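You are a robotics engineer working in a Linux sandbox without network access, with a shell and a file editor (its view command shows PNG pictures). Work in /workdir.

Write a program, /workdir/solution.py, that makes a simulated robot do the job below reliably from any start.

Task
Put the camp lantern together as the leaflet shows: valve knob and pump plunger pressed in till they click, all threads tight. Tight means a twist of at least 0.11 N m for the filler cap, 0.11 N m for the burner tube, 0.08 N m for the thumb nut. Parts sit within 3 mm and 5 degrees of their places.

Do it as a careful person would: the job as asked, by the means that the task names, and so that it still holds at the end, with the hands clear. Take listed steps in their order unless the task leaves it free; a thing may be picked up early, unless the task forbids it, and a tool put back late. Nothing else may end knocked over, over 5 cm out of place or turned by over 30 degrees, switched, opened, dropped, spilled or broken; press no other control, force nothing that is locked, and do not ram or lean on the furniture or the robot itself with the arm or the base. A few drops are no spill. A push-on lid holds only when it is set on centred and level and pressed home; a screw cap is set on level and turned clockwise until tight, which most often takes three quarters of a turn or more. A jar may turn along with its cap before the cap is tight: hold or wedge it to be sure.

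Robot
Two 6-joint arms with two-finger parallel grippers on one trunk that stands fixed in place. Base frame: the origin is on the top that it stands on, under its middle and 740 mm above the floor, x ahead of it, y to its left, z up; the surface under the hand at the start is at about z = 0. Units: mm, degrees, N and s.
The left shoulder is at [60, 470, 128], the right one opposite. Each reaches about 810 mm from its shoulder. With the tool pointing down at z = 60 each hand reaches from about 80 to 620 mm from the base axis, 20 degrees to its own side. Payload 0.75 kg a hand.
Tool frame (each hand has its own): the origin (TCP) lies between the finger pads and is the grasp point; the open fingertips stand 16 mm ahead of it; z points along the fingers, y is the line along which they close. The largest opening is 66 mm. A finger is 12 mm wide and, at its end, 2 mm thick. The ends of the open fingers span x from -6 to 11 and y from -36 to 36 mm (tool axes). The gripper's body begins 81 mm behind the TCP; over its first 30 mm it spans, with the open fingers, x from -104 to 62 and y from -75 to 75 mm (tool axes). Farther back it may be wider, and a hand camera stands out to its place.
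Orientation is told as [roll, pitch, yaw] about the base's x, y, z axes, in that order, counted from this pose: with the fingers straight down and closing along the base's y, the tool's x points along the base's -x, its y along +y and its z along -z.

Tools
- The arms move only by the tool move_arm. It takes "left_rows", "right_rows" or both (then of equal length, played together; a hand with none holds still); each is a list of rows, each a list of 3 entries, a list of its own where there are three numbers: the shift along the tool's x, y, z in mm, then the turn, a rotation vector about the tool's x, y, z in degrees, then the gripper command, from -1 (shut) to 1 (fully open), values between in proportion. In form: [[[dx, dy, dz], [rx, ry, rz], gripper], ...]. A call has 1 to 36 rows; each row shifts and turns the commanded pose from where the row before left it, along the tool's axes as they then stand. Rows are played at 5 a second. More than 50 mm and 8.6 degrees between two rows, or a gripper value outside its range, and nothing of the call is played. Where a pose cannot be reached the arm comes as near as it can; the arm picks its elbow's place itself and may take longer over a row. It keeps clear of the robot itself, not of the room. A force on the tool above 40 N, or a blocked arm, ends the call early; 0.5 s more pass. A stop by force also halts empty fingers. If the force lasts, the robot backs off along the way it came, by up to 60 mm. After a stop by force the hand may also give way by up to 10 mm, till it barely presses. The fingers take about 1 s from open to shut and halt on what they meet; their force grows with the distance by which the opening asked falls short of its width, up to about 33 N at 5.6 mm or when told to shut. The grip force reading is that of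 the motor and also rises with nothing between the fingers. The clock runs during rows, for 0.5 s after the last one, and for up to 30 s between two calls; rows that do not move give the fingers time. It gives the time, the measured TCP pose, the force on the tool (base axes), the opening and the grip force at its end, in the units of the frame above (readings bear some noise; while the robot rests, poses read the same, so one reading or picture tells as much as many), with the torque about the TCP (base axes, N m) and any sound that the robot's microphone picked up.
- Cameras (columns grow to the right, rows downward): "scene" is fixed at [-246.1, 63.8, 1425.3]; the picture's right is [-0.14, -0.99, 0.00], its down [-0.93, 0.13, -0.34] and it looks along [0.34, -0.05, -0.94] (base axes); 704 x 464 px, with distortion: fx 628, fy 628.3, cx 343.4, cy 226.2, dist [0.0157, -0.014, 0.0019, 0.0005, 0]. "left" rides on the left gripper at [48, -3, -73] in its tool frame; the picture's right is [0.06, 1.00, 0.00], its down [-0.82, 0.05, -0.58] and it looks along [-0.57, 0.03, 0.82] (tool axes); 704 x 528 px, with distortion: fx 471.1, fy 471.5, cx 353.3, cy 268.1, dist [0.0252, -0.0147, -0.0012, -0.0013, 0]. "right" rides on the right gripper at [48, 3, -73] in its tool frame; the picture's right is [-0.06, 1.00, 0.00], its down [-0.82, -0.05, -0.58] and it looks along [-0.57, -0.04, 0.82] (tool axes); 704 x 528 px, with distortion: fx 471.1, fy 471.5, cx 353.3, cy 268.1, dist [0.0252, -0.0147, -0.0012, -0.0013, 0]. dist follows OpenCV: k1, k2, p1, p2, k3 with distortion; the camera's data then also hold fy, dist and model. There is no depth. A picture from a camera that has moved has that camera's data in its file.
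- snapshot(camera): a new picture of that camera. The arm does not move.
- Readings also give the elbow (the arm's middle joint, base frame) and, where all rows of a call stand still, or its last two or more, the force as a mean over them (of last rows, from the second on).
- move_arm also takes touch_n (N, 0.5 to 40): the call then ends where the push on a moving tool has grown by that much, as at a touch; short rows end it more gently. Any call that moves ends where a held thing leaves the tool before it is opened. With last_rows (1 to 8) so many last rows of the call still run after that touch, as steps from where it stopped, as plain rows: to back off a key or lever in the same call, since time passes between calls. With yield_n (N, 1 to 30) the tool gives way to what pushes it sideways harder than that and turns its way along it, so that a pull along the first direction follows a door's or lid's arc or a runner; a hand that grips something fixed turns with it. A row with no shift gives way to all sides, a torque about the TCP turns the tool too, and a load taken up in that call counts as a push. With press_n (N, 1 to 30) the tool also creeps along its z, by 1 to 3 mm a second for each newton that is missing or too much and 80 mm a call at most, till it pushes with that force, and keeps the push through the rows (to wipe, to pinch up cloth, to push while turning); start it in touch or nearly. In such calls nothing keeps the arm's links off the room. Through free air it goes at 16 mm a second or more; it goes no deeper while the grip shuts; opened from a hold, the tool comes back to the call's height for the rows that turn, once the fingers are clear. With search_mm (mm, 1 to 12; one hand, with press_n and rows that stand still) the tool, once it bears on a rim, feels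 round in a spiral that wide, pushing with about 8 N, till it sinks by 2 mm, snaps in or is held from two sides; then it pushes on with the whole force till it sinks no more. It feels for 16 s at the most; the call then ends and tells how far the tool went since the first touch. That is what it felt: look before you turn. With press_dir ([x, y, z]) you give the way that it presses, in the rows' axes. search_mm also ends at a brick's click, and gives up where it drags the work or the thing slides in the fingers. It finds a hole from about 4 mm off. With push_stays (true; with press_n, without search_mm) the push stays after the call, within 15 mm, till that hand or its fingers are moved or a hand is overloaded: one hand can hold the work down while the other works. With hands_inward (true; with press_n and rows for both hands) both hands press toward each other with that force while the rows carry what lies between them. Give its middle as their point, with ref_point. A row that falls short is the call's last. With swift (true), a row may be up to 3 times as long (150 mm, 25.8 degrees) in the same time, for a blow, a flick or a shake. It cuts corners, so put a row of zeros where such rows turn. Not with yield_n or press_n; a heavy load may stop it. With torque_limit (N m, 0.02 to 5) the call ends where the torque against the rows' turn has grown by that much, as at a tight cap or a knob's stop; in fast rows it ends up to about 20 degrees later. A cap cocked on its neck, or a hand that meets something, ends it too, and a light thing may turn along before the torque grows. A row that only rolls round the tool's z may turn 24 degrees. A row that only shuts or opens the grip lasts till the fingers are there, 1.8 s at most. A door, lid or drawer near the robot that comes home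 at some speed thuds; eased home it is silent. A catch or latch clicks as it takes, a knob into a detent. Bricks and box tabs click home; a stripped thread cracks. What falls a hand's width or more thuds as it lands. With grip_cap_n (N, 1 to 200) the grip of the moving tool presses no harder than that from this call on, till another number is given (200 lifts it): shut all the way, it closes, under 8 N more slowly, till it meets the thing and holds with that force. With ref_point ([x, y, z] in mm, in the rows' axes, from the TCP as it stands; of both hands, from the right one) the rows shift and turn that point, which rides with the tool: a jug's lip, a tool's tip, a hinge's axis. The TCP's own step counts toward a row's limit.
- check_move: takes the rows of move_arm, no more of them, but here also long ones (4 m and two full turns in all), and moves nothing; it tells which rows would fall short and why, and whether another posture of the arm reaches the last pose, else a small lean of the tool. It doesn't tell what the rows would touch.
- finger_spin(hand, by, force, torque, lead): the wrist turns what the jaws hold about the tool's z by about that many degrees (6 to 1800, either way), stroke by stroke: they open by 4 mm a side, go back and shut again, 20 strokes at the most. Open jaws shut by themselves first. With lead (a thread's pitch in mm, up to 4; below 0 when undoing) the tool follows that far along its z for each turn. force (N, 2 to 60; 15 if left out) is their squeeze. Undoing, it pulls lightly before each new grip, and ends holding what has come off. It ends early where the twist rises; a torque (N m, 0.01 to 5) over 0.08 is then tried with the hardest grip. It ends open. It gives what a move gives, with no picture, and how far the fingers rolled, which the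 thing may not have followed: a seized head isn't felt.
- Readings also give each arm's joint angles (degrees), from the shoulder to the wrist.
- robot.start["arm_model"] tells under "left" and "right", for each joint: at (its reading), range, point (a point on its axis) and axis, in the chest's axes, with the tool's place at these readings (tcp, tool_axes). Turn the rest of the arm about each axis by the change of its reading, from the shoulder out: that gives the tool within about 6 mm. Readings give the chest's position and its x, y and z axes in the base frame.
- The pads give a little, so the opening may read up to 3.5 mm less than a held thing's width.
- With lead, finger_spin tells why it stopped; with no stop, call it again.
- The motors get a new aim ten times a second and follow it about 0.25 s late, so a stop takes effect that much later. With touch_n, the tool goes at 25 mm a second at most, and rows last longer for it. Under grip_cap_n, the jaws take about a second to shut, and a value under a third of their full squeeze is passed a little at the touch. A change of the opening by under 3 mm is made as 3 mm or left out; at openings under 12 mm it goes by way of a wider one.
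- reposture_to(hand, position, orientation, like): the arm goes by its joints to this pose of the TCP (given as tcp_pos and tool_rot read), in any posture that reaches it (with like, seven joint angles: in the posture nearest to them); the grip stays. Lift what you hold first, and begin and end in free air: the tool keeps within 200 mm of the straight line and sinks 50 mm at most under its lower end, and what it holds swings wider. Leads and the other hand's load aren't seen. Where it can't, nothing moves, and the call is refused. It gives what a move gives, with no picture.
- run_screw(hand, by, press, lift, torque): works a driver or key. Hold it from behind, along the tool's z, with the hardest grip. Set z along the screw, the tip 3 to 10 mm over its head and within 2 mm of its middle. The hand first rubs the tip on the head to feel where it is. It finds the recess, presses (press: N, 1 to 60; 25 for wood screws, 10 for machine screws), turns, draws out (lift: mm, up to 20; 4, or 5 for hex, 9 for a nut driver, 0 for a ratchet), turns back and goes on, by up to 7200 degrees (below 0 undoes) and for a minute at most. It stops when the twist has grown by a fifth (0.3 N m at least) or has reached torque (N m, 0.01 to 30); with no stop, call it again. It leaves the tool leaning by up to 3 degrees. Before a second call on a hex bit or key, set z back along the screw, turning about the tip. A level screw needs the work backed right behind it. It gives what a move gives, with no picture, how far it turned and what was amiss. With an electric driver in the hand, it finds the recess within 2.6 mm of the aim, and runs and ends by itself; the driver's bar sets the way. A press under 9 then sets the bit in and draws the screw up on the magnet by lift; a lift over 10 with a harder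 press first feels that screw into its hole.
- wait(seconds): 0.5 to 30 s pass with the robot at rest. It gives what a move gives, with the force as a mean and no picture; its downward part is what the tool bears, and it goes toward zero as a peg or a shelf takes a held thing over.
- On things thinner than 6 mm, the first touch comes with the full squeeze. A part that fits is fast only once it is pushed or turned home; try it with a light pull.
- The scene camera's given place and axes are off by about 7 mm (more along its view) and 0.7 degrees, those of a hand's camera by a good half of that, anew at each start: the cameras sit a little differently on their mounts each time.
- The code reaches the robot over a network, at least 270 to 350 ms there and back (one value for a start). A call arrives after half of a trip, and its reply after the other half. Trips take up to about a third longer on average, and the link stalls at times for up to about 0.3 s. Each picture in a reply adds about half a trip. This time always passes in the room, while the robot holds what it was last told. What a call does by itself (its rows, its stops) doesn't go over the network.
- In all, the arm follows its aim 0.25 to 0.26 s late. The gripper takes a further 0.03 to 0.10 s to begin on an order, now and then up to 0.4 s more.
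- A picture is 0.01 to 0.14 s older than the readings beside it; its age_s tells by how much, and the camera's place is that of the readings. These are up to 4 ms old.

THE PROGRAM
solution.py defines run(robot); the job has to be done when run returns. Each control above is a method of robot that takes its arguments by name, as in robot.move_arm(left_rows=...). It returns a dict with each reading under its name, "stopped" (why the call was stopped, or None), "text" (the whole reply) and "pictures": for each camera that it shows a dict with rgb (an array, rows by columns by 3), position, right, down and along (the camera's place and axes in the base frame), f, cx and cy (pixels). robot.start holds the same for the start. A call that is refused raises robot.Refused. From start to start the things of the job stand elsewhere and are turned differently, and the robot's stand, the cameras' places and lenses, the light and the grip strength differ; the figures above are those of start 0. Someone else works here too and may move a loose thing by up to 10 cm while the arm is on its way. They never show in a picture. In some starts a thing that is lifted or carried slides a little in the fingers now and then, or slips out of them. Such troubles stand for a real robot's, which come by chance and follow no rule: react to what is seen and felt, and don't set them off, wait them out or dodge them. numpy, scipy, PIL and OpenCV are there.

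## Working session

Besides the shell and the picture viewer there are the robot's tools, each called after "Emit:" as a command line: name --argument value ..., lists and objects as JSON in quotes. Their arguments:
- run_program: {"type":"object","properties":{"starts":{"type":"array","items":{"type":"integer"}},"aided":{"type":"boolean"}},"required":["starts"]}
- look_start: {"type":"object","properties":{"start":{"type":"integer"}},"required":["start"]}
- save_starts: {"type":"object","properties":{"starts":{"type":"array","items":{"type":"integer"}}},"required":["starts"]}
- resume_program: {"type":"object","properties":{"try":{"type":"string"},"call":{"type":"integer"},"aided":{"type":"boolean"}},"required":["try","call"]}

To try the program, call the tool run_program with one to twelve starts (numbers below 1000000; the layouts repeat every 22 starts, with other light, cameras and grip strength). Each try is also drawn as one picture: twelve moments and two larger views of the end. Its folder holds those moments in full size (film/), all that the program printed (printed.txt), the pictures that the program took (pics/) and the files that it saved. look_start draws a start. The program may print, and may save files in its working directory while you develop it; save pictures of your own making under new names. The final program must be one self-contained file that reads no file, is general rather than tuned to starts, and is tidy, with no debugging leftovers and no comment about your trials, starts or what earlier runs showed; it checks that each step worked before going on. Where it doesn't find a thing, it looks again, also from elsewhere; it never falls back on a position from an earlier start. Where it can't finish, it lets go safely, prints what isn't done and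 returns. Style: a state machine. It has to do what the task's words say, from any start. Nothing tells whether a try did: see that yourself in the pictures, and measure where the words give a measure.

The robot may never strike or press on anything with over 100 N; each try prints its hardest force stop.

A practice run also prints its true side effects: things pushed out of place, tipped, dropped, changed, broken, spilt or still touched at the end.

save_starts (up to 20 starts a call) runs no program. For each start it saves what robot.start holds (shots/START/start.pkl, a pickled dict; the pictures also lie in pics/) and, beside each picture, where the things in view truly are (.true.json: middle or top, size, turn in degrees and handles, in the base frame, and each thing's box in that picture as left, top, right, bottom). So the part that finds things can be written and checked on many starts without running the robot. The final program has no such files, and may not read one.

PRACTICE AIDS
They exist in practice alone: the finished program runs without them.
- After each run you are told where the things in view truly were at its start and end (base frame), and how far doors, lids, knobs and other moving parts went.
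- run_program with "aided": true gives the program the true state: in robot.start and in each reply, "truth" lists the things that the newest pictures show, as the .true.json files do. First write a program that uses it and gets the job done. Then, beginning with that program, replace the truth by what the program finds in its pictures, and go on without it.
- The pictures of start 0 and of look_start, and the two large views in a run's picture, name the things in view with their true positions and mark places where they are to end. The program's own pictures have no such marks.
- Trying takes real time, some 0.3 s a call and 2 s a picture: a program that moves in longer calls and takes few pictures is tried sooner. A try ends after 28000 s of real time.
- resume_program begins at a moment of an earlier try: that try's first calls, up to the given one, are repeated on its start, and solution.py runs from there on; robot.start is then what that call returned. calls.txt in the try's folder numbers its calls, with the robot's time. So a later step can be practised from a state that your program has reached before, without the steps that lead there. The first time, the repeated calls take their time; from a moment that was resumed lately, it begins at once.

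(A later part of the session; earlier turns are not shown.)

```bash
cd /workdir; cat > dev/base.py <<'E'
import numpy as np, cv2, pickle, os, time
from scipy.spatial.transform import Rotation as Rot
np.set_printoptions(precision=2,suppress=True,linewidth=200)
R0=np.diag([-1.,1,-1])
def rpy2R(r): return Rot.from_euler('xyz',r,degrees=True).as_matrix()@R0
def R2rpy(R): return Rot.from_matrix(R@R0).as_euler('xyz',degrees=True)
def rv2R(v): return Rot.from_rotvec(v,degrees=True).as_matrix()
def R2rv(R): return Rot.from_matrix(R).as_rotvec(degrees=True)
LOG=[]
class Arm:
    def __init__(s,robot,side):
        s.robot=robot; s.side=side; s.r=robot.start; s.g=1.0
        s.cp,s.cR=s.p.copy(),s.R.copy()
    @property
    def p(s): return np.array(s.r[s.side+'_tcp_pos'],float)
    @property
    def R(s): return rpy2R(s.r[s.side+'_tool_rot'])
    def rows(s,p,R,g,step=40,ang=8,p0=None,R0_=None):
        p0=s.p if p0 is None else p0; Ra=s.R if R0_ is None else R0_
        rv=R2rv(Ra.T@R); d=np.array(p,float)-p0
        n=max(1,int(np.ceil(max(np.linalg.norm(d)/step,np.linalg.norm(rv)/ang))))
        out=[]
        for i in range(n):
            out.append([(Ra.T@d/n).tolist(),(rv/n).tolist(),g]); Ra=Ra@rv2R(rv/n)
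        return out
    def play(s,rows,**k):
        s.r=s.robot.move_arm(**{s.side+'_rows':rows},**k); return s.r
    def goto(s,p,rpy,g=None,**k):
        if g is not None: s.g=g
        R=rpy2R(rpy) if np.ndim(rpy)==1 else rpy
        s.play(s.rows(p,R,s.g),**k)
        print(s.side,'goto',np.array(p),R2rpy(R),'->',s.p,R2rpy(s.R),s.r['stopped'],s.r[s.side+'_contact_force'],s.r[s.side+'_joint angles'],'t',s.r['clock'],list(s.r.get('pictures',{})))
        return s.r
    def snap(s,cam=None):
        r=s.robot.snapshot(camera=cam or s.side); LOG.append(r); return r
def save():
    pickle.dump(LOG,open('log.pkl','wb'))
E
cat > dev/e1.py <<'E'
def run(robot):
    print(os.getcwd(), os.path.exists('/workdir/dev/base.py'), [a for a in dir(robot) if a[0]!='_'])
    L=Arm(robot,'left'); Rr=Arm(robot,'right')
    r=L.goto([330,250,300],[0,-30,0]); print(r['text']); print(r.keys())
    r=L.snap(); print(r['text']); print(r.keys())
    for z,x in [(300,450),(230,430),(170,400)]:
        for y in [310,205,100]:
            L.goto([x,y,z+20],[0,-25,0]); L.snap()
    L.goto([330,250,300],[0,0,0])
    r=L.play([[[0,0,0],[0,0,0],1]]*2); print(L.p,R2rpy(L.R))
    r=L.play([[[0,0,0],[0,0,0],1]]*2); print(L.p,R2rpy(L.R))
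    r=L.play([[[0,0,0],[0,0,0],1]]*2); print(L.p,R2rpy(L.R))
    for i in range(6):
        r=L.play([[[1,0,0],[0,0,0],1]]); print(L.p,R2rpy(L.R))
    print(robot.check_move(left_rows=[[[-500,0,0],[0,0,0],1]])['text'])
    save()
E
cat dev/base.py dev/e1.py > solution.py
```

```text
(no output)
```

Emit:
run_program --starts '[5]' --aided true

```text
start 5: the program ran to its end; ended at 35 s after 31 calls; force stops 0; side effects: none; picture: runs/004_start5/film.png
truly, at the start (base frame, mm): lantern tank middle [305.0, -91.0, 70.0], turned 19.0 degrees; steel collar middle [436.0, 272.0, 25.0], turned -146.0 degrees; burner pan middle [283.0, -428.0, 13.0], turned -90.0 degrees; mesh mantle middle [340.0, 80.0, 29.0], turned -90.0 degrees; lantern globe middle [445.0, -305.0, 56.0], turned -164.0 degrees; globe guard middle [428.0, -428.0, 53.0], turned -90.0 degrees; lantern hood middle [290.0, -280.0, 19.0], turned -90.0 degrees; filler cap middle [281.0, 157.0, 16.0], turned 98.0 degrees; valve knob middle [225.0, 184.0, 13.0], turned -11.0 degrees; pump plunger middle [336.0, 235.0, 16.0], turned -180.0 degrees; burner tube middle [410.0, 80.0, 71.0], turned -90.0 degrees; thumb nut middle [392.0, 124.0, 19.0], turned 81.0 degrees; green parts board middle [345.0, 150.0, 12.0], turned -90.0 degrees; blue parts board middle [358.0, -353.0, 3.0], turned -90.0 degrees; lantern leaflet middle [629.0, 213.0, 133.0], turned -91.0 degrees; teal t-shirt middle [619.0, -313.0, 30.0], its own corners (two of the hem, then the upper outer ends) [[627.0, -351.0, 4.0], [572.0, -338.0, 1.0], [615.0, -250.0, 1.0], [685.0, -375.0, 1.0]], the middle of its top edge [661.0, -315.0, 3.0], 20% lying open
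truly, at the end (base frame, mm): lantern tank middle [305.0, -91.0, 70.0], turned 19.0 degrees; steel collar middle [436.0, 272.0, 25.0], turned -146.0 degrees; burner pan middle [283.0, -428.0, 13.0], turned -90.0 degrees; mesh mantle middle [340.0, 80.0, 29.0], turned -90.0 degrees; lantern globe middle [445.0, -305.0, 56.0], turned -164.0 degrees; globe guard middle [428.0, -428.0, 53.0], turned -90.0 degrees; lantern hood middle [290.0, -280.0, 19.0], turned -90.0 degrees; filler cap middle [281.0, 157.0, 16.0], turned 98.0 degrees; valve knob middle [225.0, 184.0, 13.0], turned -11.0 degrees; pump plunger middle [336.0, 235.0, 16.0], turned -180.0 degrees; burner tube middle [410.0, 80.0, 71.0], turned -90.0 degrees; thumb nut middle [392.0, 124.0, 19.0], turned 81.0 degrees; green parts board middle [345.0, 150.0, 12.0], turned -90.0 degrees; blue parts board middle [358.0, -353.0, 3.0], turned -90.0 degrees; lantern leaflet middle [629.0, 213.0, 133.0], turned -91.0 degrees; teal t-shirt middle [619.0, -313.0, 30.0], its own corners (two of the hem, then the upper outer ends) [[627.0, -351.0, 4.0], [572.0, -338.0, 1.0], [615.0, -250.0, 1.0], [685.0, -375.0, 1.0]], the middle of its top edge [661.0, -315.0, 3.0], 20% lying open
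tact_force', 'left_ft_torque', 'left_gripper_width', 'left_grip_force', 'left_joint angles', 'left_elbow', 'right_tcp_pos', 'right_tool_rot', 'right_contact_force', 'right_ft_torque', 'right_gripper_width', 'right_grip_force', 'right_joint angles', 'right_elbow', "left joints allow a turn about the tool's z of", 'chest position', 'chest axes', 'truth', 'pictures'])
taken
dict_keys(['stopped', 'text', 'taken', 'truth', 'pictures'])
left goto [450 310 320] [  0. -25.   0.] -> [443.3 315.1 331.6] [ -0.6 -26.1   0.1] None [-8.4, 3.7, -8.5] [27.4, -3.0, 0.0, 77.5, -11.2, 82.0, 26.5] t 3.8 []
left goto [450 205 320] [  0. -25.   0.] -> [449.1 205.8 318. ] [ -0.3 -24.7   0. ] None [-10.3, 9.2, -9.8] [40.7, 11.3, 0.0, 61.5, -15.6, 88.0, 38.5] t 5.8 []
left goto [450 100 320] [  0. -25.   0.] -> [452.7 105.2 312.3] [  1.1 -24.4  -0.3] None [-2.0, 2.6, -0.6] [49.8, 38.5, 0.0, 17.3, -19.9, 107.6, 40.8] t 8.0 []
left goto [430 310 250] [  0. -25.   0.] -> [434.1 306.3 241.2] [ -0.1 -24.2  -0. ] None [7.1, -4.5, 2.9] [29.2, -4.6, 0.0, 96.2, -12.4, 67.5, 31.8] t 10.8 []
left goto [430 205 250] [  0. -25.   0.] -> [428.2 209.1 261.9] [ -0.9 -26.4   0.3] None [-7.9, 7.9, -6.4] [42.7, 4.1, 0.0, 82.6, -17.7, 73.6, 44.9] t 12.8 []
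left goto [430 100 250] [  0. -25.   0.] -> [428.  103.8 250.8] [ -0.  -25.1   0.2] None [-8.4, 12.6, -7.1] [52.3, 21.9, 0.0, 59.0, -19.7, 83.7, 51.9] t 14.7 []
left goto [400 310 190] [  0. -25.   0.] -> [403.5 302.3 186.6] [  0.6 -24.2  -0.1] None [9.1, -7.2, 3.0] [32.9, -7.7, 0.0, 110.1, -15.7, 58.3, 39.0] t 17.4 []
left goto [400 205 190] [  0. -25.   0.] -> [394.  212.6 195.5] [ -0.5 -25.9   0.3] None [-6.7, 7.8, -4.4] [46.1, 0.2, 0.0, 100.0, -20.4, 62.5, 52.9] t 19.5 []
left goto [400 100 190] [  0. -25.   0.] -> [399.1  96.1 187. ] [  0.2 -25.3  -0.4] None [-7.3, 10.6, -4.6] [55.8, 18.8, 0.0, 76.0, -21.8, 71.6, 59.9] t 21.6 []
left goto [330 250 300] [0. 0. 0.] -> [334.9 246.5 289.3] [0.8 1.1 0. ] None [-0.1, -1.6, -5.8] [39.1, 1.1, 0.0, 76.9, 0.1, 103.3, 39.1] t 24.2 []
[334.4 247.1 290.4] [0.7 1.3 0. ]
[334.4 247.2 290.9] [0.7 1.2 0. ]
[334.6 247.2 290.9] [0.6 1.2 0. ]
[334.5 247.4 291.3] [0.7 1.2 0. ]
[334.2 247.7 291.7] [0.6 1.2 0. ]
[333.8 248.1 292.8] [0.5 1.1 0. ]
[333.7 248.1 293. ] [0.5 1.  0. ]
[333.3 248.5 293.9] [0.4 0.9 0. ]
[333.1 248.6 294.1] [ 0.4  0.9 -0.1]
left hand would fall short: row 1 (row 1: joint 5 at its end (1 is at the shoulder); short by 345.0 mm and 0.0 degrees; no clear posture reaches the last pose from here)
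```

```bash
cd /workdir; ls -R runs/004_start5; head -c 3000 runs/004_start5/printed.txt; cat runs/004_start5/calls.txt | cut -c1-200 | head
```

```text
runs/004_start5:
calls.txt
film
film.png
log.pkl
pics
printed.txt
solution.py

runs/004_start5/film:
00_0s.png
01_6s.png
02_6s.png
03_11s.png
04_11s.png
05_17s.png
06_17s.png
07_24s.png
08_24s.png
09_30s.png
10_30s.png
11_35s.png

runs/004_start5/pics:
000_left.json
000_left.png
000_right.json
000_right.png
000_scene.json
000_scene.png
002_left.json
002_left.png
004_left.json
004_left.png
007_left.json
007_left.png
009_left.json
009_left.png
011_left.json
011_left.png
014_left.json
014_left.png
016_left.json
016_left.png
019_left.json
019_left.png
021_left.json
021_left.png
023_left.json
023_left.png
/workdir/runs/004_start5 True ['Refused', 'start']
left goto [330 250 300] [  0. -30.   0.] -> [333.5 247.5 294.4] [  0.1 -29.1  -0. ] None [6.7, -8.0, 6.4] [51.6, -13.7, 0.0, 96.9, -22.9, 78.8, 52.5] t 1.5 []
clock: 1.5
left_tcp_pos: [333.5, 247.5, 294.4]
left_tool_rot: [0.1, -29.1, 0.0]
left_contact_force: [6.7, -8.0, 6.4]
left_ft_torque: [0.14, 0.28, 0.04]
left_gripper_width: 66.0
left_grip_force: 0.0
left_joint angles: [51.6, -13.7, 0.0, 96.9, -22.9, 78.8, 52.5]
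left_elbow: [52.0, 479.9, 434.1]
right_tcp_pos: [317.4, -156.4, 243.5]
right_tool_rot: [-0.4, 0.5, 0.1]
right_contact_force: [-3.6, -4.0, -2.9]
right_ft_torque: [0.1, -0.19, -0.02]
right_gripper_width: 66.0
right_grip_force: 0.0
right_joint angles: [50.6, 9.7, 0.0, 74.6, 0.1, 96.3, 50.4]
right_elbow: [130.0, -384.9, 414.1]
left joints allow a turn about the tool's z of: [220.0, -120.0]
chest position: [-0.1, -0.3, 128.1]
chest axes: [[1.0, 0.0, 0.0], [0.0, 1.0, 0.0], [0.0, 0.0, 1.0]]
dict_keys(['stopped', 'text', 'clock', 'left_tcp_pos', 'left_tool_rot', 'left_contact_force', 'left_ft_torque', 'left_gripper_width', 'left_grip_force', 'left_joint angles', 'left_elbow', 'right_tcp_pos', 'right_tool_rot', 'right_contact_force', 'right_ft_torque', 'right_gripper_width', 'right_grip_force', 'right_joint angles', 'right_elbow', "left joints allow a turn about the tool's z of", 'chest position', 'chest axes', 'truth', 'pictures'])
taken
dict_keys(['stopped', 'text', 'taken', 'truth', 'pictures'])
left goto [450 310 320] [  0. -25.   0.] -> [443.3 315.1 331.6] [ -0.6 -26.1   0.1] None [-8.4, 3.7, -8.5] [27.4, -3.0, 0.0, 77.5, -11.2, 82.0, 26.5] t 3.8 []
left goto [450 205 320] [  0. -25.   0.] -> [449.1 205.8 318. ] [ -0.3 -24.7   0. ] None [-10.3, 9.2, -9.8] [40.7, 11.3, 0.0, 61.5, -15.6, 88.0, 38.5] t 5.8 []
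left goto [450 100 320] [  0. -25.   0.] -> [452.7 105.2 312.3] [  1.1 -24.4  -0.3] None [-2.0, 2.6, -0.6] [49.8, 38.5, 0.0, 17.3, -19.9, 107.6, 40.8] t 8.0 []
left goto [430 310 250] [  0. -25.   0.] -> [434.1 306.3 241.2] [ -0.1 -24.2  -0. ] None [7.1, -4.5, 2.9] [29.2, -4.6, 0.0, 96.2, -12.4, 67.5, 31.8] t 10.8 []
left goto [430 205 250] [  0. -25.   0.] -> [428.2 209.1 261.9] [ -0.9 -26.4   0.3] None [-7.9, 7.9, -6.4] [42.7, 4.1, 0.0, 82.6, -17.7, 73.6, 44.9] t 12.8 []
left goto [430 100 250] [  0. -25.   0.] -> [428.  103.8 250.8] [ -0.  -25.1   0.2] None [-8.4, 12.6, -7.1] [52.3, 21.9, 0.0, 59.0, -19.7, 83.7, 51.9] t 14.7 []
left goto [400 310 190] [  0. -25.   0.] -> [403.5 302.3 186.6] [  0.6 -24.2  -0.1] None [9.1, -7.2, 3.0] [32.9, -7.7, 0.0, 110.1, -15.7, 58.3, 39.0] t 17.4 []
left goto [400 205 190] [  0. -25.   0.] -> [394.  212.6 195.5] [ -0.5 -25.9   0.3] None [-6.7, 7.8, -4.4] [46.1, 0.2, 0.0, 100.0, -20.4, 62.5, 52.9] t 19.5 []
left goto [400 100 190] [  0. -25.   0.] -> [399.1  96.1 187. ] [  0.2 -25.3  -0.4] None [-7.3, 10.6, -4.6] [55.8, 18.8, 0.0, 76.0, -21.8, 71.6, 59.9] t 21.6 []
left goto [330 250 300] [0. 0. 0.] -> [334.9 246.5 289.3] [0.8 1.1 0. ] None [-0.1, -1 1.5 s move_arm
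2 2.0 s snapshot
3 3.8 s move_arm
4 4.2 s snapshot
5 5.8 s move_arm
6 6.2 s snapshot
7 8.0 s move_arm
8 8.3 s snapshot
9 10.8 s move_arm
10 11.1 s snapshot
```

```bash
cd /workdir; cat > dev/grid.py <<'E'
import sys,cv2,numpy as np
out=sys.argv[1]; nc=int(sys.argv[2]); rot=int(sys.argv[3]); sc=float(sys.argv[4]); fs=sys.argv[5:]
ims=[]
for f in fs:
    im=cv2.imread(f)
    if rot and im.shape[0]==528: im=cv2.rotate(im,cv2.ROTATE_180)
    if im.shape[:2]!=(528,704):
        k=min(704/im.shape[1],528/im.shape[0]); im=cv2.resize(im,None,fx=k,fy=k); c=np.zeros((528,704,3),np.uint8); c[:im.shape[0],:im.shape[1]]=im[:528,:704]; im=c
    im=cv2.resize(im,None,fx=sc,fy=sc,interpolation=cv2.INTER_AREA if sc<1 else cv2.INTER_CUBIC)
    cv2.putText(im,f.split('/')[-1][:-4],(5,18),0,.55,(0,255,255),1,cv2.LINE_AA); ims.append(im)
while len(ims)%nc: ims.append(ims[0]*0)
cv2.imwrite(out,np.vstack([np.hstack(ims[i:i+nc]) for i in range(0,len(ims),nc)]))
E
P=runs/004_start5/pics; python3 dev/grid.py dev/a.png 2 1 1 $P/002_left.png $P/007_left.png $P/011_left.png $P/014_left.png $P/021_left.png $P/023_left.png
```

```text
(no output)
```

View /workdir/dev/a.png

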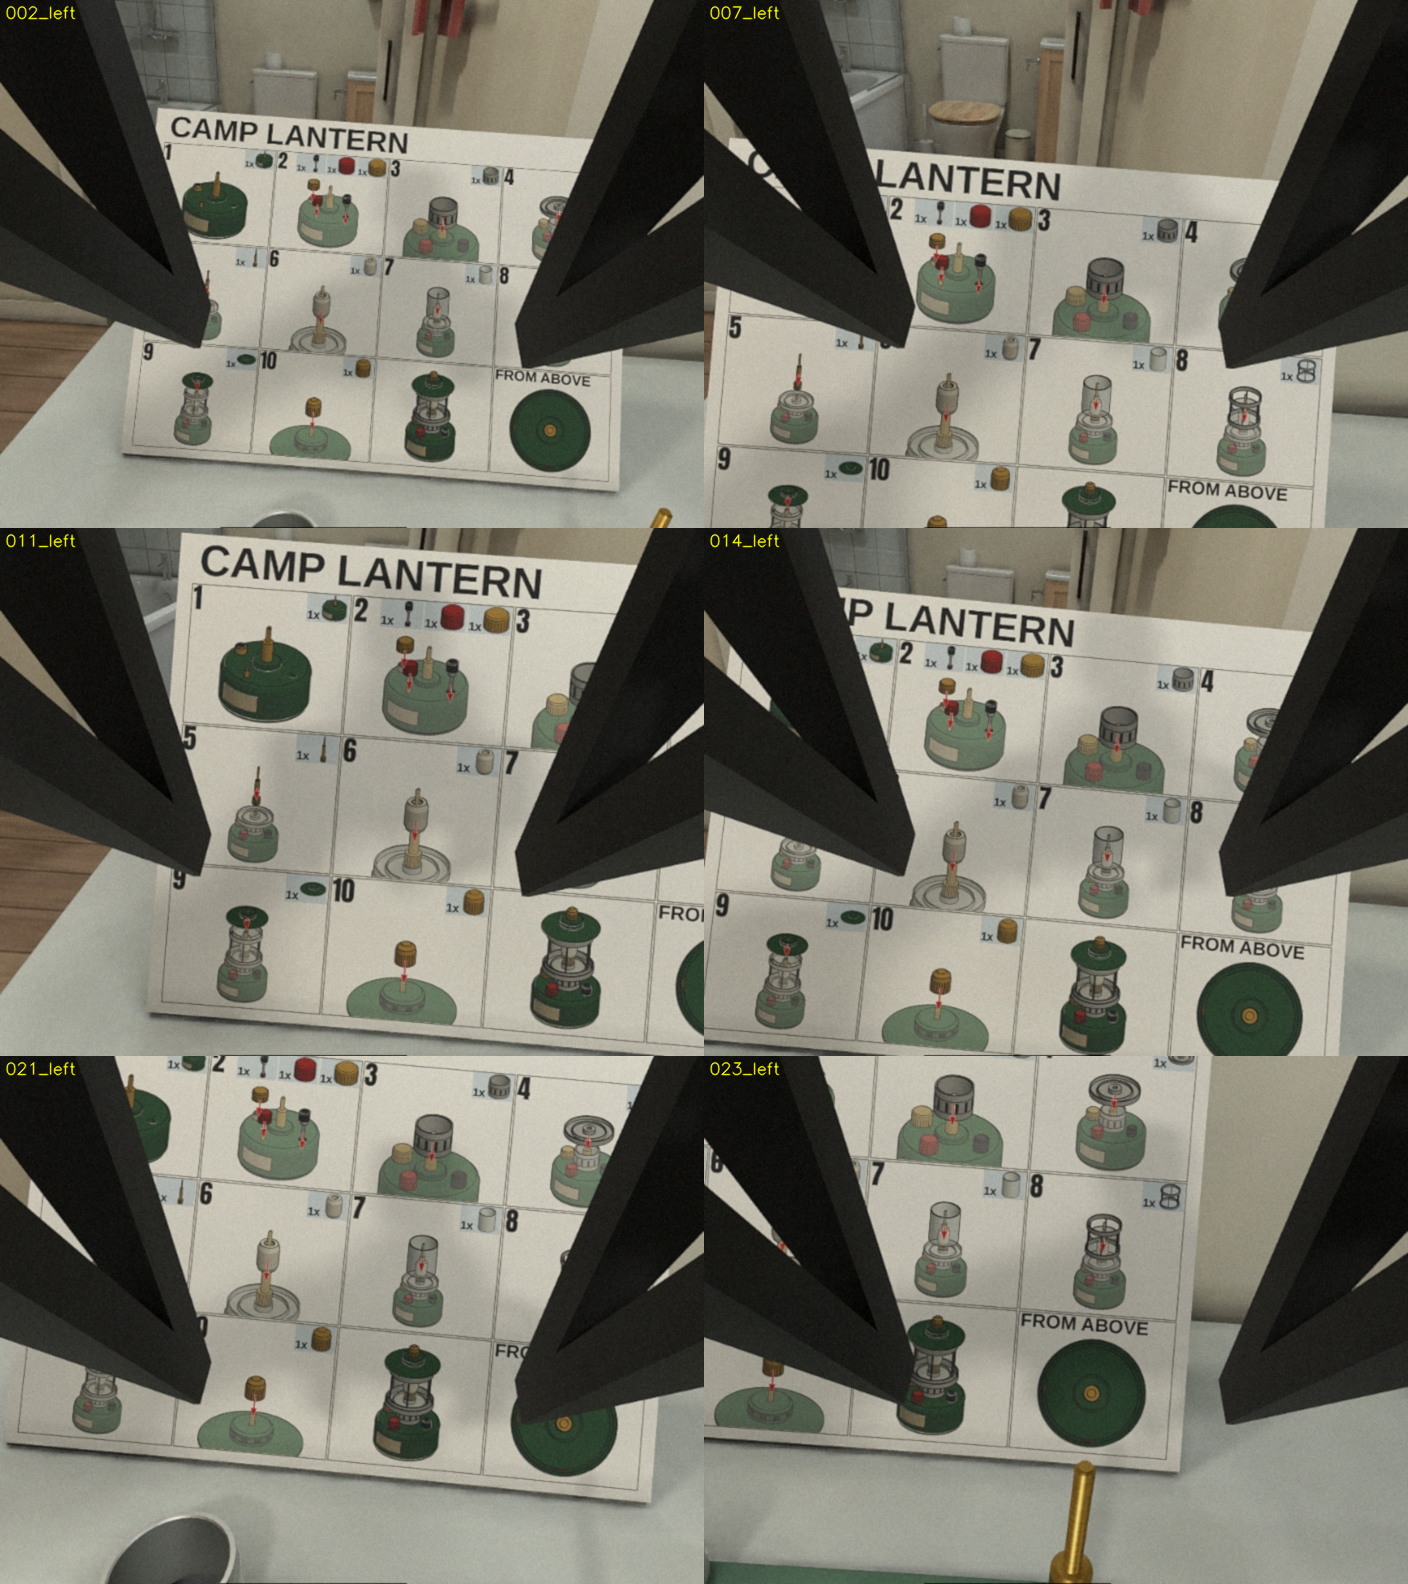

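```bash
cd /workdir
cat > dev/e2.py <<'E'
CAM={'left':(np.array([48,-3,-73.]),np.array([-0.57,0.03,0.82])),'right':(np.array([48,3,-73.]),np.array([-0.57,-0.04,0.82]))}
def run(robot):
    L=Arm(robot,'left'); Rr=Arm(robot,'right')
    T={t['name']:np.array(t['centre']) for t in robot.start['truth']}
    def go(A,p,rpy):
        R=rpy2R(rpy)
        A.play(A.rows(p,R,1.0,p0=A.cp,R0_=A.cR)+[[[0,0,0],[0,0,0],1.0]]*2); A.cp=np.array(p,float); A.cR=R
        print(A.side,np.array(p),rpy,'->',A.p-p,R2rv(A.R@R.T),A.r['stopped'],A.r[A.side+'_contact_force'],A.r[A.side+'_joint angles'])
        LOG.append(dict(A.r,cmd=(A.side,A.cp,A.cR)))
    def view(A,c,d,rpy,off=0):
        R=rpy2R(rpy); p=np.array(c,float)-R@np.array([off,0,d])
        go(A,p,rpy); A.snap()
    go(Rr,[300,-330,300],[0,0,0])
    t=T['lantern tank']+[0,0,10]
    view(L,t,170,[0,20,-40],-40)
    view(L,t,130,[0,0,-40],-20)
    view(L,t,140,[0,-35,-55],-40)
    go(L,[300,150,250],[0,0,0])
    view(L,T['green parts board'],200,[0,20,0],-80)
    view(L,T['burner tube'],120,[0,-30,-30],-40)
    go(L,[300,150,200],[0,0,0])
    view(L,T['filler cap'],45,[0,0,0])
    view(L,T['valve knob'],45,[0,0,0])
    view(L,T['pump plunger'],60,[0,0,-60])
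    go(L,[300,220,150],[0,0,0])
    view(L,T['steel collar'],70,[0,0,0])
    go(L,[300,220,200],[0,0,0])
    view(L,T['mesh mantle'],70,[0,-20,-30])
    go(L,[300,330,300],[0,0,0])
    view(Rr,t,150,[0,10,40],-40)
    view(Rr,t,140,[0,-35,55],-40)
    go(Rr,[300,-280,250],[0,0,0])
    view(Rr,T['lantern hood'],120,[0,0,0],-30)
    view(Rr,T['burner pan'],120,[0,10,0],-30)
    view(Rr,T['globe guard'],150,[0,0,0],-30)
    view(Rr,T['lantern globe'],150,[0,0,0],-30)
    view(Rr,T['lantern globe'],150,[0,-30,20],-30)
    view(Rr,T['globe guard'],150,[0,-30,0],-30)
    save()
E
cat dev/base.py dev/e2.py > solution.py
```

```text
(no output)
```

Emit:
run_program --starts '[5]' --aided true

```text
start 5: the program ran to its end; ended at 68 s after 43 calls; force stops 0; side effects: none; picture: runs/005_start5/film.png
truly, at the start (base frame, mm): lantern tank middle [305.0, -91.0, 70.0], turned 19.0 degrees; steel collar middle [436.0, 272.0, 25.0], turned -146.0 degrees; burner pan middle [283.0, -428.0, 13.0], turned -90.0 degrees; mesh mantle middle [340.0, 80.0, 29.0], turned -90.0 degrees; lantern globe middle [445.0, -305.0, 56.0], turned -164.0 degrees; globe guard middle [428.0, -428.0, 53.0], turned -90.0 degrees; lantern hood middle [290.0, -280.0, 19.0], turned -90.0 degrees; filler cap middle [281.0, 157.0, 16.0], turned 98.0 degrees; valve knob middle [225.0, 184.0, 13.0], turned -11.0 degrees; pump plunger middle [336.0, 235.0, 16.0], turned -180.0 degrees; burner tube middle [410.0, 80.0, 71.0], turned -90.0 degrees; thumb nut middle [392.0, 124.0, 19.0], turned 81.0 degrees; green parts board middle [345.0, 150.0, 12.0], turned -90.0 degrees; blue parts board middle [358.0, -353.0, 3.0], turned -90.0 degrees; lantern leaflet middle [629.0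, 213.0, 133.0], turned -91.0 degrees; teal t-shirt middle [619.0, -313.0, 30.0], its own corners (two of the hem, then the upper outer ends) [[627.0, -351.0, 4.0], [572.0, -338.0, 1.0], [615.0, -250.0, 1.0], [685.0, -375.0, 1.0]], the middle of its top edge [661.0, -315.0, 3.0], 20% lying open
truly, at the end (base frame, mm): lantern tank middle [305.0, -91.0, 70.0], turned 19.0 degrees; steel collar middle [436.0, 272.0, 25.0], turned -146.0 degrees; burner pan middle [283.0, -428.0, 13.0], turned -90.0 degrees; mesh mantle middle [340.0, 80.0, 29.0], turned -90.0 degrees; lantern globe middle [445.0, -305.0, 56.0], turned -164.0 degrees; globe guard middle [428.0, -428.0, 53.0], turned -90.0 degrees; lantern hood middle [290.0, -280.0, 19.0], turned -90.0 degrees; filler cap middle [281.0, 157.0, 16.0], turned 98.0 degrees; valve knob middle [225.0, 184.0, 13.0], turned -11.0 degrees; pump plunger middle [336.0, 235.0, 16.0], turned -180.0 degrees; burner tube middle [410.0, 80.0, 71.0], turned -90.0 degrees; thumb nut middle [392.0, 124.0, 19.0], turned 81.0 degrees; blue parts board middle [358.0, -353.0, 3.0], turned -90.0 degrees; yellow plug lead middle [354.0, -567.0, 2.0]; yellow plug middle [222.0, -553.0, 6.0], turned -130.0 degrees; white plug lead middle [354.0, -615.0, 2.0]
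5.9] [55.3, -16.0, 0.0, 113.8, -3.0, 82.5, 86.3]
left [281. 157.  61.] [0, 0, 0] -> [-71.5  95.1  -2.8] [ 0.76 -2.73 31.09] None [0.5, -0.8, 5.4] [57.6, -7.4, 0.0, 133.1, -3.4, 54.2, 90.7]
left [225. 184.  58.] [0, 0, 0] -> [-78.1  61.4 -12.9] [ 2.33 -2.72 30.93] None [5.3, -9.3, -2.4] [71.2, -8.4, 0.0, 137.5, -3.5, 53.0, 104.3]
left [336. 235.  76.] [0, 0, -60] -> [-121.2  111.6   -6.2] [ 1.31 -2.57 30.81] None [6.0, -8.0, -1.6] [41.4, -22.1, 0.0, 144.1, -3.3, 57.8, 13.9]
left [300 220 150] [0, 0, 0] -> [-112.4   95.1  -13. ] [ 2.07 -2.16 31.02] None [1.3, 0.6, -7.2] [53.3, -27.0, 0.0, 133.6, -2.8, 74.5, 85.0]
left [436. 272.  95.] [0, 0, 0] -> [-156.8  159.1   -2.5] [ 1.12 -2.53 30.9 ] None [-3.9, -1.0, 2.8] [11.9, -20.6, 0.0, 138.0, -2.4, 61.0, 44.0]
left [300 220 200] [0, 0, 0] -> [-112.4   93.   -11.3] [ 1.51 -2.42 31.01] None [-1.1, 4.5, -6.6] [53.6, -29.2, 0.0, 125.1, -2.7, 84.7, 84.8]
left [319.27  91.97  94.78] [0, -20, -30] -> [-44.37 127.83  -7.08] [ 1.5  -2.48 31.58] None [-3.1, 5.7, 0.6] [61.6, -3.8, 0.0, 125.7, -26.1, 52.5, 77.8]
left [300 330 300] [0, 0, 0] -> [-172.5   71.1  -10.9] [ 1.56 -2.61 30.81] None [-0.6, -1.2, -5.6] [51.7, -47.4, 0.0, 115.2, -3.2, 112.6, 81.3]
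right [294.78 -99.58 234.67] [0, 10, 40] -> [-1.28 -0.82  4.63] [ 0.09 -0.57 -0.35] None [-9.9, -15.3, -9.7] [56.6, 23.6, 0.0, 55.5, 2.6, 110.2, 17.6]
right [ 240.15 -183.62  171.74] [0, -35, 55] -> [ 0.25  2.52 -3.34] [-0.62  0.34 -0.36] None [6.0, 8.7, 2.8] [59.8, -21.7, 0.0, 130.3, -4.9, 37.4, 8.1]
right [ 300 -280  250] [0, 0, 0] -> [-2.3 -2.1  2.6] [ 0.6 -0.5  0.4] None [-7.9, -5.4, -7.2] [38.2, -11.1, 0.0, 97.5, 0.2, 92.8, 37.8]
right [ 260. -280.  139.] [0, 0, 0] -> [ 2.4  0.  -1.6] [0.1 0.1 0.2] None [8.2, 5.9, 2.7] [43.0, -12.4, 0.0, 121.2, 0.2, 71.3, 42.7]
right [ 274.29 -428.    136.39] [0, 10, 0] -> [-0.29  2.6  -2.19] [ 0.79  0.1  -0.24] None [6.1, 0.9, 0.4] [9.6, -16.8, 0.0, 126.6, 2.5, 80.0, 9.0]
right [ 398. -428.  203.] [0, 0, 0] -> [-0.4  1.2  0.3] [ 0.8 -0.2 -0.1] None [-9.6, -0.9, -4.8] [6.8, -3.6, 0.0, 99.0, 0.8, 84.4, 6.8]
right [ 415. -305.  206.] [0, 0, 0] -> [-2.9 -1.9  3.2] [ 0.6 -0.2  0. ] None [-10.9, -6.6, -5.5] [24.6, 5.3, 0.0, 87.0, 0.5, 87.3, 24.6]
right [ 350.11 -339.54  170.9 ] [0, -30, 20] -> [-0.51  0.94 -3.7 ] [ 0.17  0.81 -0.05] None [9.1, 4.2, 2.0] [26.1, -23.9, 0.0, 130.3, -3.8, 44.4, 8.3]
right [ 327.02 -428.    167.9 ] [0, -30, 0] -> [ 2.28  1.7  -1.7 ] [0.52 0.1  0.4 ] None [8.9, 2.5, 1.4] [13.7, -33.6, 0.0, 137.4, -8.3, 47.2, 17.5]
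```

```bash
cd /workdir; head -6 runs/005_start5/printed.txt; python3 -c "
import pickle
L=pickle.load(open('runs/005_start5/log.pkl','rb'))
for r in L[:8]:
    if 'cmd' in r: print([l for l in r['text'].split('\n') if not l.startswith(('left_','right_','chest'))])
"; P=runs/005_start5/pics; ls $P | grep png | tr '\n' ' '
```

```text
right [ 300 -330  300] [0, 0, 0] -> [ 6.6  0.3 -4.8] [ 0.1  0.2 -0.1] None [8.5, 6.3, 5.8] [29.5, -13.0, 0.0, 91.3, 0.2, 101.9, 29.6]
left [ 320.75 -104.21  253.43] [0, 20, -40] -> [  7.75 162.71  -6.63] [ -3.47 -12.47  26.29] None [-1.5, 2.9, -0.4] [55.6, 45.5, 0.0, 14.7, 3.9, 126.9, 44.6]
left [289.68 -78.14 210.  ] [0, 0, -40] -> [  5.72 143.84 -28.4 ] [ -2.42 -12.14  25.65] None [1.0, 1.0, -4.5] [64.5, 18.1, 0.0, 75.4, -11.3, 81.7, 51.5]
left [240.15   1.62 171.74] [0, -35, -55] -> [ 11.55  93.28 -21.34] [ 2.96 -2.53 31.58] None [3.7, -11.8, 0.0] [76.4, 2.2, 0.0, 109.7, -37.3, 54.2, 70.4]
left [300 150 250] [0, 0, 0] -> [-76.1  99.1 -14.7] [ 2.63 -2.33 30.54] None [0.6, -3.0, -5.3] [55.7, -14.8, 0.0, 104.6, -3.0, 92.0, 86.1]
left [338.23 150.   227.3 ] [0, 20, 0] -> [-81.13 120.    -3.7 ] [ 0.99 -3.19 31.26] None [-2.9, -0.9, 0.0] [34.7, -11.2, 0.0, 104.9, 15.3, 93.3, 65.9]
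['clock: 2.1', "right joints allow a turn about the tool's z of: [140.0, -200.0]"]
['clock: 3.7', 'left hand out of reach, approached as far as the arm can: row 3 (row 3: joint 5 at its end (1 is at the shoulder); short by 20.0 mm and 4.0 degrees)', "left joints allow a turn about the tool's z of: [210.0, -130.0]"]
['clock: 6.2', "left joints allow a turn about the tool's z of: [220.0, -120.0]"]
['clock: 8.4', "left hand out of reach, approached as far as the arm can: row 4 (row 4: the arm would meet the robot's body; short by 13.0 mm and 5.0 degrees)", "left joints allow a turn about the tool's z of: [240.0, -100.0]"]
['clock: 12.2', "left joints allow a turn about the tool's z of: [260.0, -80.0]"]
000_left.png 000_right.png 000_scene.png 003_left.png 006_left.png 008_left.png 012_left.png 015_left.png 019_left.png 021_left.png 024_left.png 028_left.png 032_left.png 036_right.png 038_right.png 042_right.png 044_right.png 047_right.png 049_right.png 052_right.png 054_right.png 
```

```bash
cd /workdir; P=runs/005_start5/pics; python3 dev/grid.py dev/a.png 2 1 1 $P/036_right.png $P/038_right.png $P/042_right.png $P/044_right.png $P/047_right.png $P/049_right.png $P/052_right.png $P/054_right.png
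```

```text
(no output)
```

View /workdir/dev/a.png

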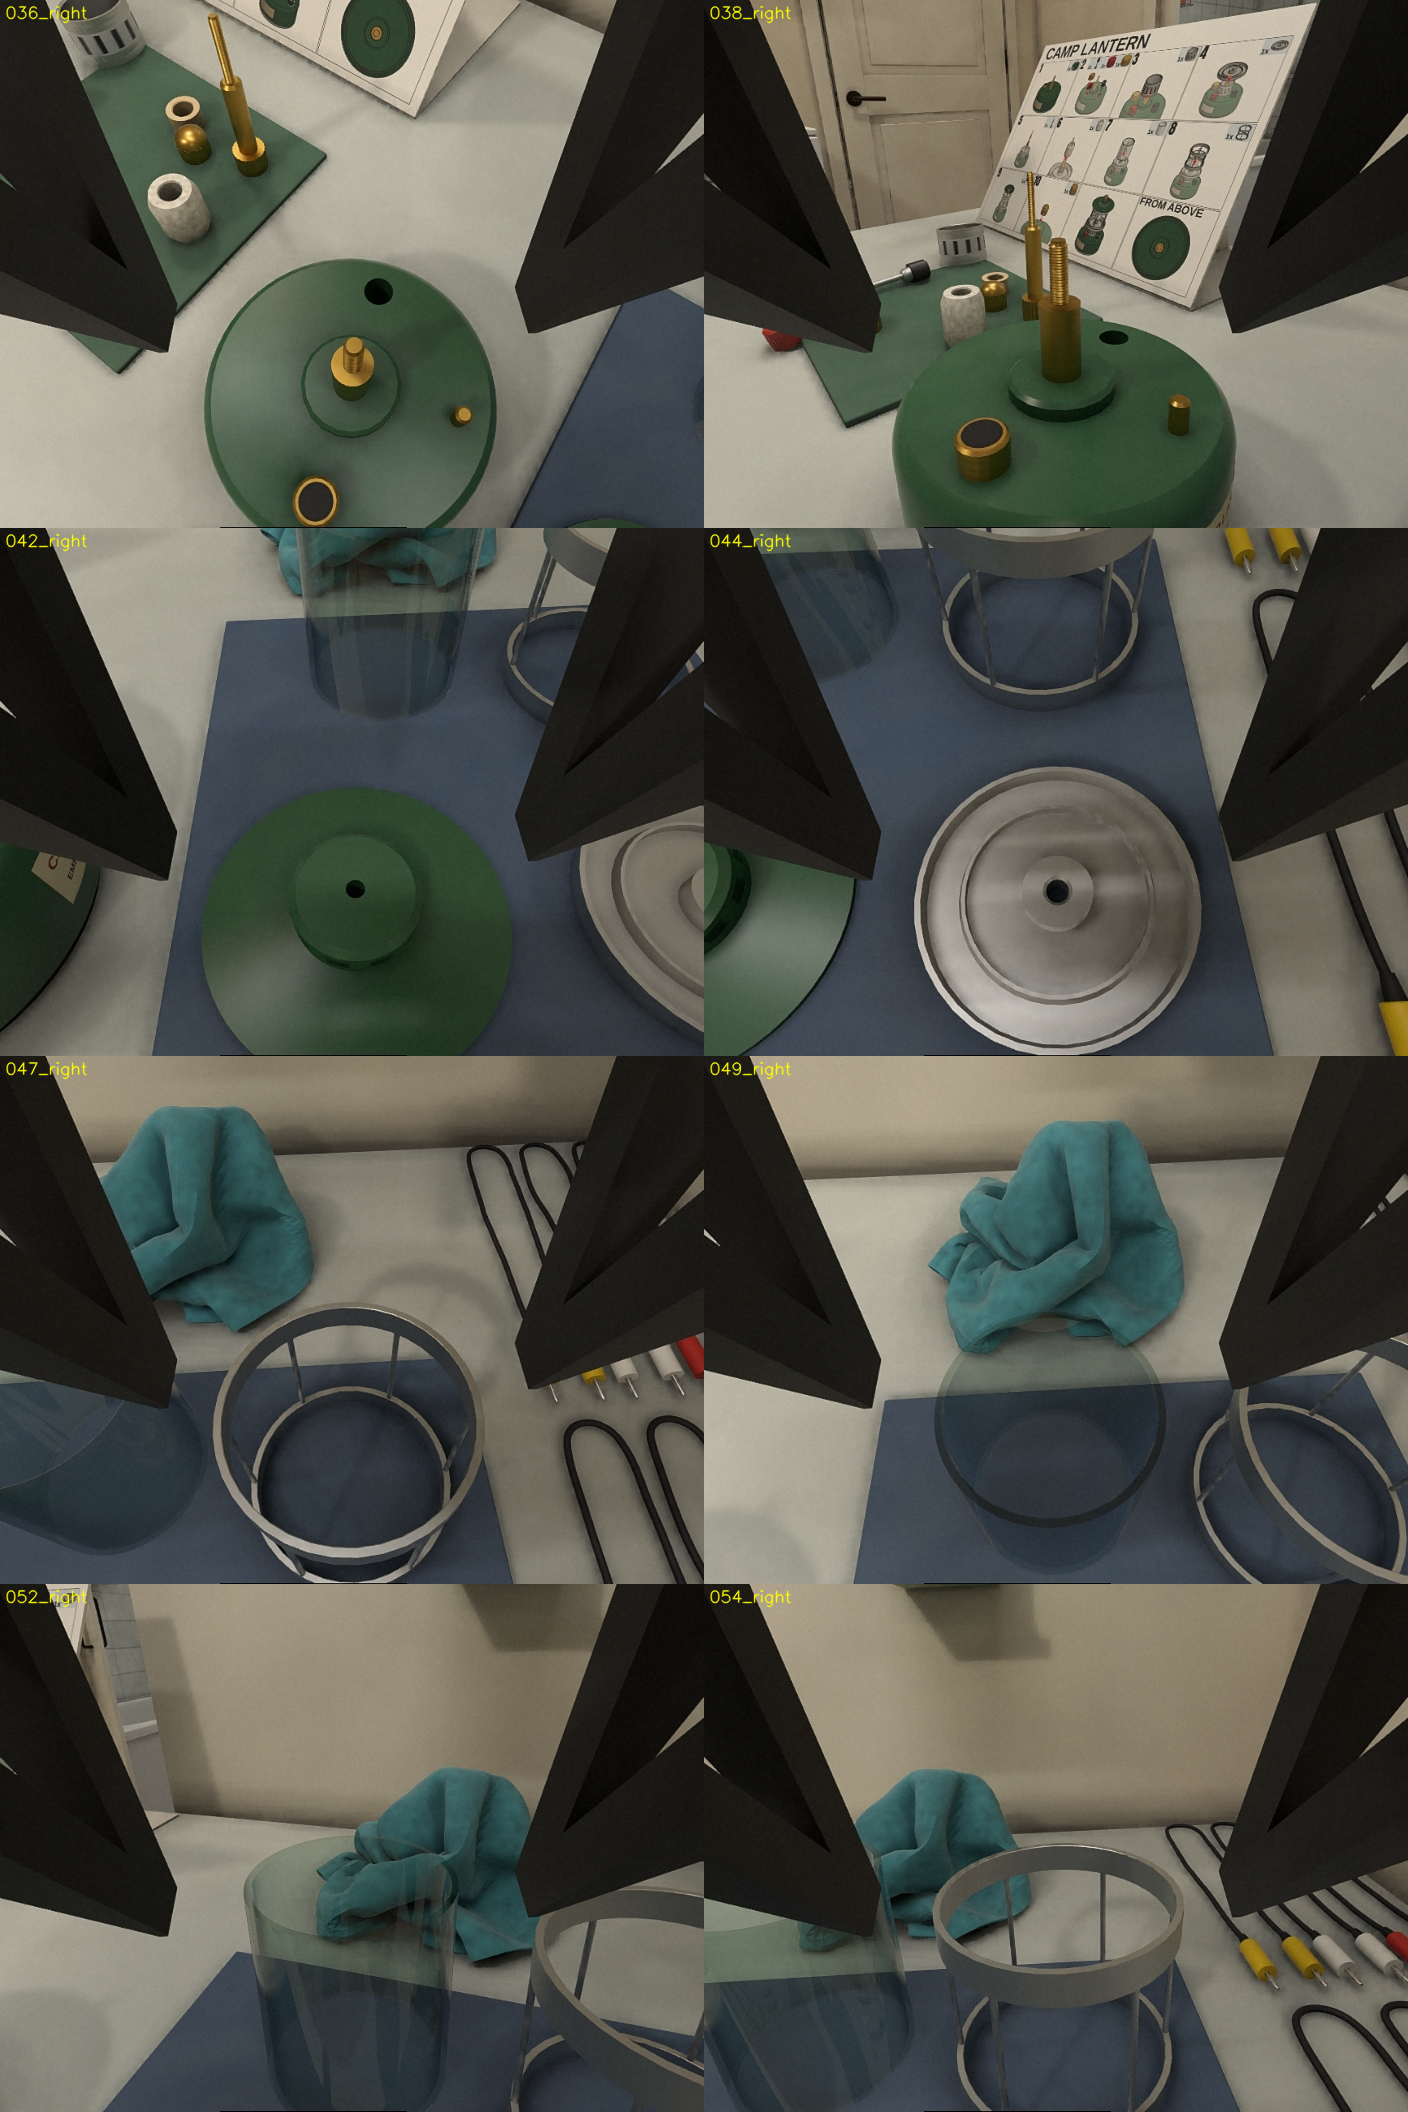

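```bash
cd /workdir; cat > dev/kin0.py <<'E'
import sys; sys.path.insert(0,'/workdir/dev')
from base import *
d=pickle.load(open('shots/5/start.pkl','rb'))
IDX=[0,1,3,4,5,6]
def fk_model(m,q):
    R=np.eye(3); p=np.zeros(3)
    for i in IDX:
        a=np.array(m['axis'][i]); a=a/np.linalg.norm(a); o=np.array(m['point'][i])
        Ri=rv2R(a*(q[i]-m['at'][i])); p=p+R@(o-Ri@o); R=R@Ri
    return R@np.array(m['tcp'])+p+[0,0,128], R@np.array(m['tool_axes']).T
L=pickle.load(open('runs/005_start5/log.pkl','rb'))
for r in L[::3]:
    if 'cmd' in r:
        s=r['cmd'][0]; p,R=fk_model(d['arm_model'][s],r[s+'_joint angles'])
        print(s,p-r[s+'_tcp_pos'],R2rv(R@rpy2R(r[s+'_tool_rot']).T),r['chest position'])
for s in ['left','right']:
    m=d['arm_model'][s]
    q=np.zeros(7); q[3]=90
    R=np.eye(3); p=np.zeros(3)
    for i in IDX:
        a=np.array(m['axis'][i]); o=np.array(m['point'][i]); print(i,R@o+p,R@a)
        a=a/np.linalg.norm(a);Ri=rv2R(a*(q[i]-m['at'][i])); p=p+R@(o-Ri@o); R=R@Ri
    print(R@np.array(m['tcp'])+p,R@np.array(m['tool_axes']).T)
E
python3 dev/kin0.py
```

```text
right [-0.09 -0.05 -0.41] [-0.02  0.03 -0.  ] [-0.1, -0.3, 128.1]
left [ 0.37  0.2  -0.46] [0.01 0.01 0.13] [-0.1, -0.3, 128.1]
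left [ 0.03 -0.23  0.  ] [-0.01  0.    0.04] [-0.1, -0.3, 128.1]
left [-0.02 -0.13 -0.2 ] [-0.07 -0.05  0.05] [-0.1, -0.3, 128.1]
right [-0.09 -0.05  0.35] [ 0.05 -0.05 -0.03] [-0.1, -0.3, 128.1]
right [ 0.15  0.34 -0.11] [ 0.01 -0.08  0.08] [-0.1, -0.3, 128.1]
right [0.31 0.32 0.38] [ 0.04 -0.1  -0.05] [-0.1, -0.3, 128.1]
0 [ 60. 470. -48.] [ 0.  0. -1.]
1 [ 60. 470.   0.] [-0.  1.  0.]
3 [119.54 469.97 300.04] [-0.  1.  0.]
4 [319.56 470.   300.09] [-1. -0.  0.]
5 [419.52 470.05 300.07] [-0.  1.  0.]
6 [524.33 470.02 300.05] [-1. -0. -0.]
[619.34 470.01 300.14] [[ 0. -0.  1.]
 [-0.  1.  0.]
 [-1. -0.  0.]]
0 [  60. -470.  -48.] [0. 0. 1.]
1 [  60. -470.    0.] [0. 1. 0.]
3 [ 119.52 -470.03  299.99] [0. 1. 0.]
4 [ 319.56 -470.01  300.07] [ 1.  0. -0.]
5 [ 419.58 -470.01  300.06] [0. 1. 0.]
6 [ 524.39 -470.05  300.  ] [ 1.  0. -0.]
[ 619.4  -469.99  300.03] [[ 0. -0.  1.]
 [ 0.  1.  0.]
 [-1.  0.  0.]]
```

```bash
cd /workdir; cat > dev/kin.py <<'E'
import sys; sys.path.insert(0,'/workdir/dev')
from base import *
UP=np.array([59.5,300.]); FORE=300.; HAND=199.8
SH={'left':np.array([60,470,128.]),'right':np.array([60,-470,128.])}
SG={'left':np.array([-1,1,1,-1,1,-1.]),'right':np.ones(6)}
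def Rx(a): c,s=np.cos(a),np.sin(a); return np.array([[1,0,0],[0,c,-s],[0,s,c]])
def Ry(a): c,s=np.cos(a),np.sin(a); return np.array([[c,0,s],[0,1,0],[-s,0,c]])
def Rz(a): c,s=np.cos(a),np.sin(a); return np.array([[c,-s,0],[s,c,0],[0,0,1]])
TOOL=np.array([[0,0,1],[0,1,0],[-1,0,0.]])
def fk(side,q,full=False):
    a=np.radians(np.array(q)*SG[side]); o=SH[side]
    R1=Rz(a[0]); R2=R1@Ry(a[1]); e=o+R2@[UP[0],0,UP[1]]
    R3=R2@Ry(a[2]-np.pi/2); w=e+R3[:,0]*FORE
    R4=R3@Rx(a[3]); R5=R4@Ry(a[4]); R6=R5@Rx(a[5])
    p=w+R6[:,0]*HAND; R=R6@TOOL
    if not full: return p,R
    ax=np.array([[0,0,1],R1[:,1],R1[:,1],R3[:,0],R4[:,1],R6[:,0]])*SG[side][:,None]
    pt=np.array([o,o,e,w,w,w])
    J=np.vstack([np.cross(ax,p-pt).T,ax.T])
    return p,R,J,ax,pt
def ik(side,p,R):
    w=np.array(p)-R[:,2]*HAND-SH[side]
    a0=np.arctan2(w[1],w[0]); r=np.hypot(w[0],w[1]); d=np.hypot(r,w[2]); u=np.hypot(*UP)
    if d>u+FORE-0.01: return None
    el=np.arctan2(w[2],r)+np.arccos((u*u+d*d-FORE**2)/(2*u*d))
    a1=np.arctan2(UP[1],UP[0])-el
    f=-np.arctan2(w[2]-u*np.sin(el),r-u*np.cos(el))
    a2=f-a1+np.pi/2
    M=(Rz(a0)@Ry(f)).T@R@TOOL.T
    a4=np.arccos(np.clip(M[0,0],-1,1)); a3=np.arctan2(M[1,0],-M[2,0]); a5=np.arctan2(M[0,1],M[0,2])
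    return np.degrees([a0,a1,a2,a3,a4,a5])*SG[side]
def q6(r,s): return np.array(r[s+'_joint angles'])[[0,1,3,4,5,6]]
if __name__=='__main__':
    L=pickle.load(open('runs/005_start5/log.pkl','rb'))
    for r in L:
        if 'cmd' in r and r['cmd'][0]=='right':
            s=r['cmd'][0]; q=ik(s,r[s+'_tcp_pos'],rpy2R(r[s+'_tool_rot'])); qc=ik(s,*r['cmd'][1:])
            J=fk(s,q,True)[2]; tau=J[:3].T@r[s+'_contact_force']/1000+J[3:].T@r[s+'_ft_torque']
            print(q-q6(r,s),'err',qc-q,'tau',tau)
E
python3 dev/kin.py
```

```text
[ 0.01 -0.   -0.09 -0.01  0.02  0.05] err [ 0.75 -0.98 -0.   -0.19  0.85  0.61] tau [ 0.3  -0.18 -3.44  0.16 -2.38  0.06]
[-0.01 -0.05 -0.03  0.04 -0.06  0.07] err [-0.23  0.49  0.17  0.34 -0.24 -0.53] tau [ 0.04  1.95  4.83 -0.18  3.02  0.05]
[-0.06 -0.1   0.    0.06  0.01 -0.08] err [-0.47 -1.02  0.42  0.79 -0.16 -1.28] tau [-0.25 -0.27 -3.6  -0.05 -1.78  0.11]
[ 0.02  0.05  0.   -0.03 -0.02  0.02] err [ 0.15  1.05 -0.57 -0.17  0.28  0.55] tau [0.19 0.71 3.63 0.04 1.65 0.01]
[ 0.09 -0.02 -0.   -0.05 -0.07  0.14] err [ 0.44 -0.43  0.1  -0.15  0.33  0.69] tau [-0.39 -0.37 -3.45 -0.25 -1.72  0.03]
[-0.08 -0.01 -0.01  0.01  0.06  0.04] err [ 0.06 -0.16 -0.32 -0.83  0.5   0.11] tau [-0.17 -0.33 -2.22  0.12 -1.48  0.06]
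[ 0.04  0.02 -0.05 -0.03 -0.06  0.06] err [ 0.24  0.25 -0.23 -0.77  0.27  0.22] tau [0.09 0.69 3.41 0.12 1.71 0.02]
[ 0.02 -0.03  0.08 -0.04 -0.08 -0.01] err [ 0.31  0.98 -0.66 -0.46  0.11  0.33] tau [-0.48  0.85  4.08 -0.21  2.28 -0.07]
[-0.06 -0.01  0.06  0.08  0.02 -0.11] err [ 0.1  -0.55 -0.08 -0.67 -0.01  0.27] tau [ 0.03  0.03 -3.09 -0.   -1.67  0.02]
[ 0.02 -0.05  0.   -0.1   0.04  0.07] err [ 0.39 -0.62  0.07 -1.05  0.71  1.07] tau [ 0.31 -0.3  -3.07  0.05 -2.02  0.05]
```

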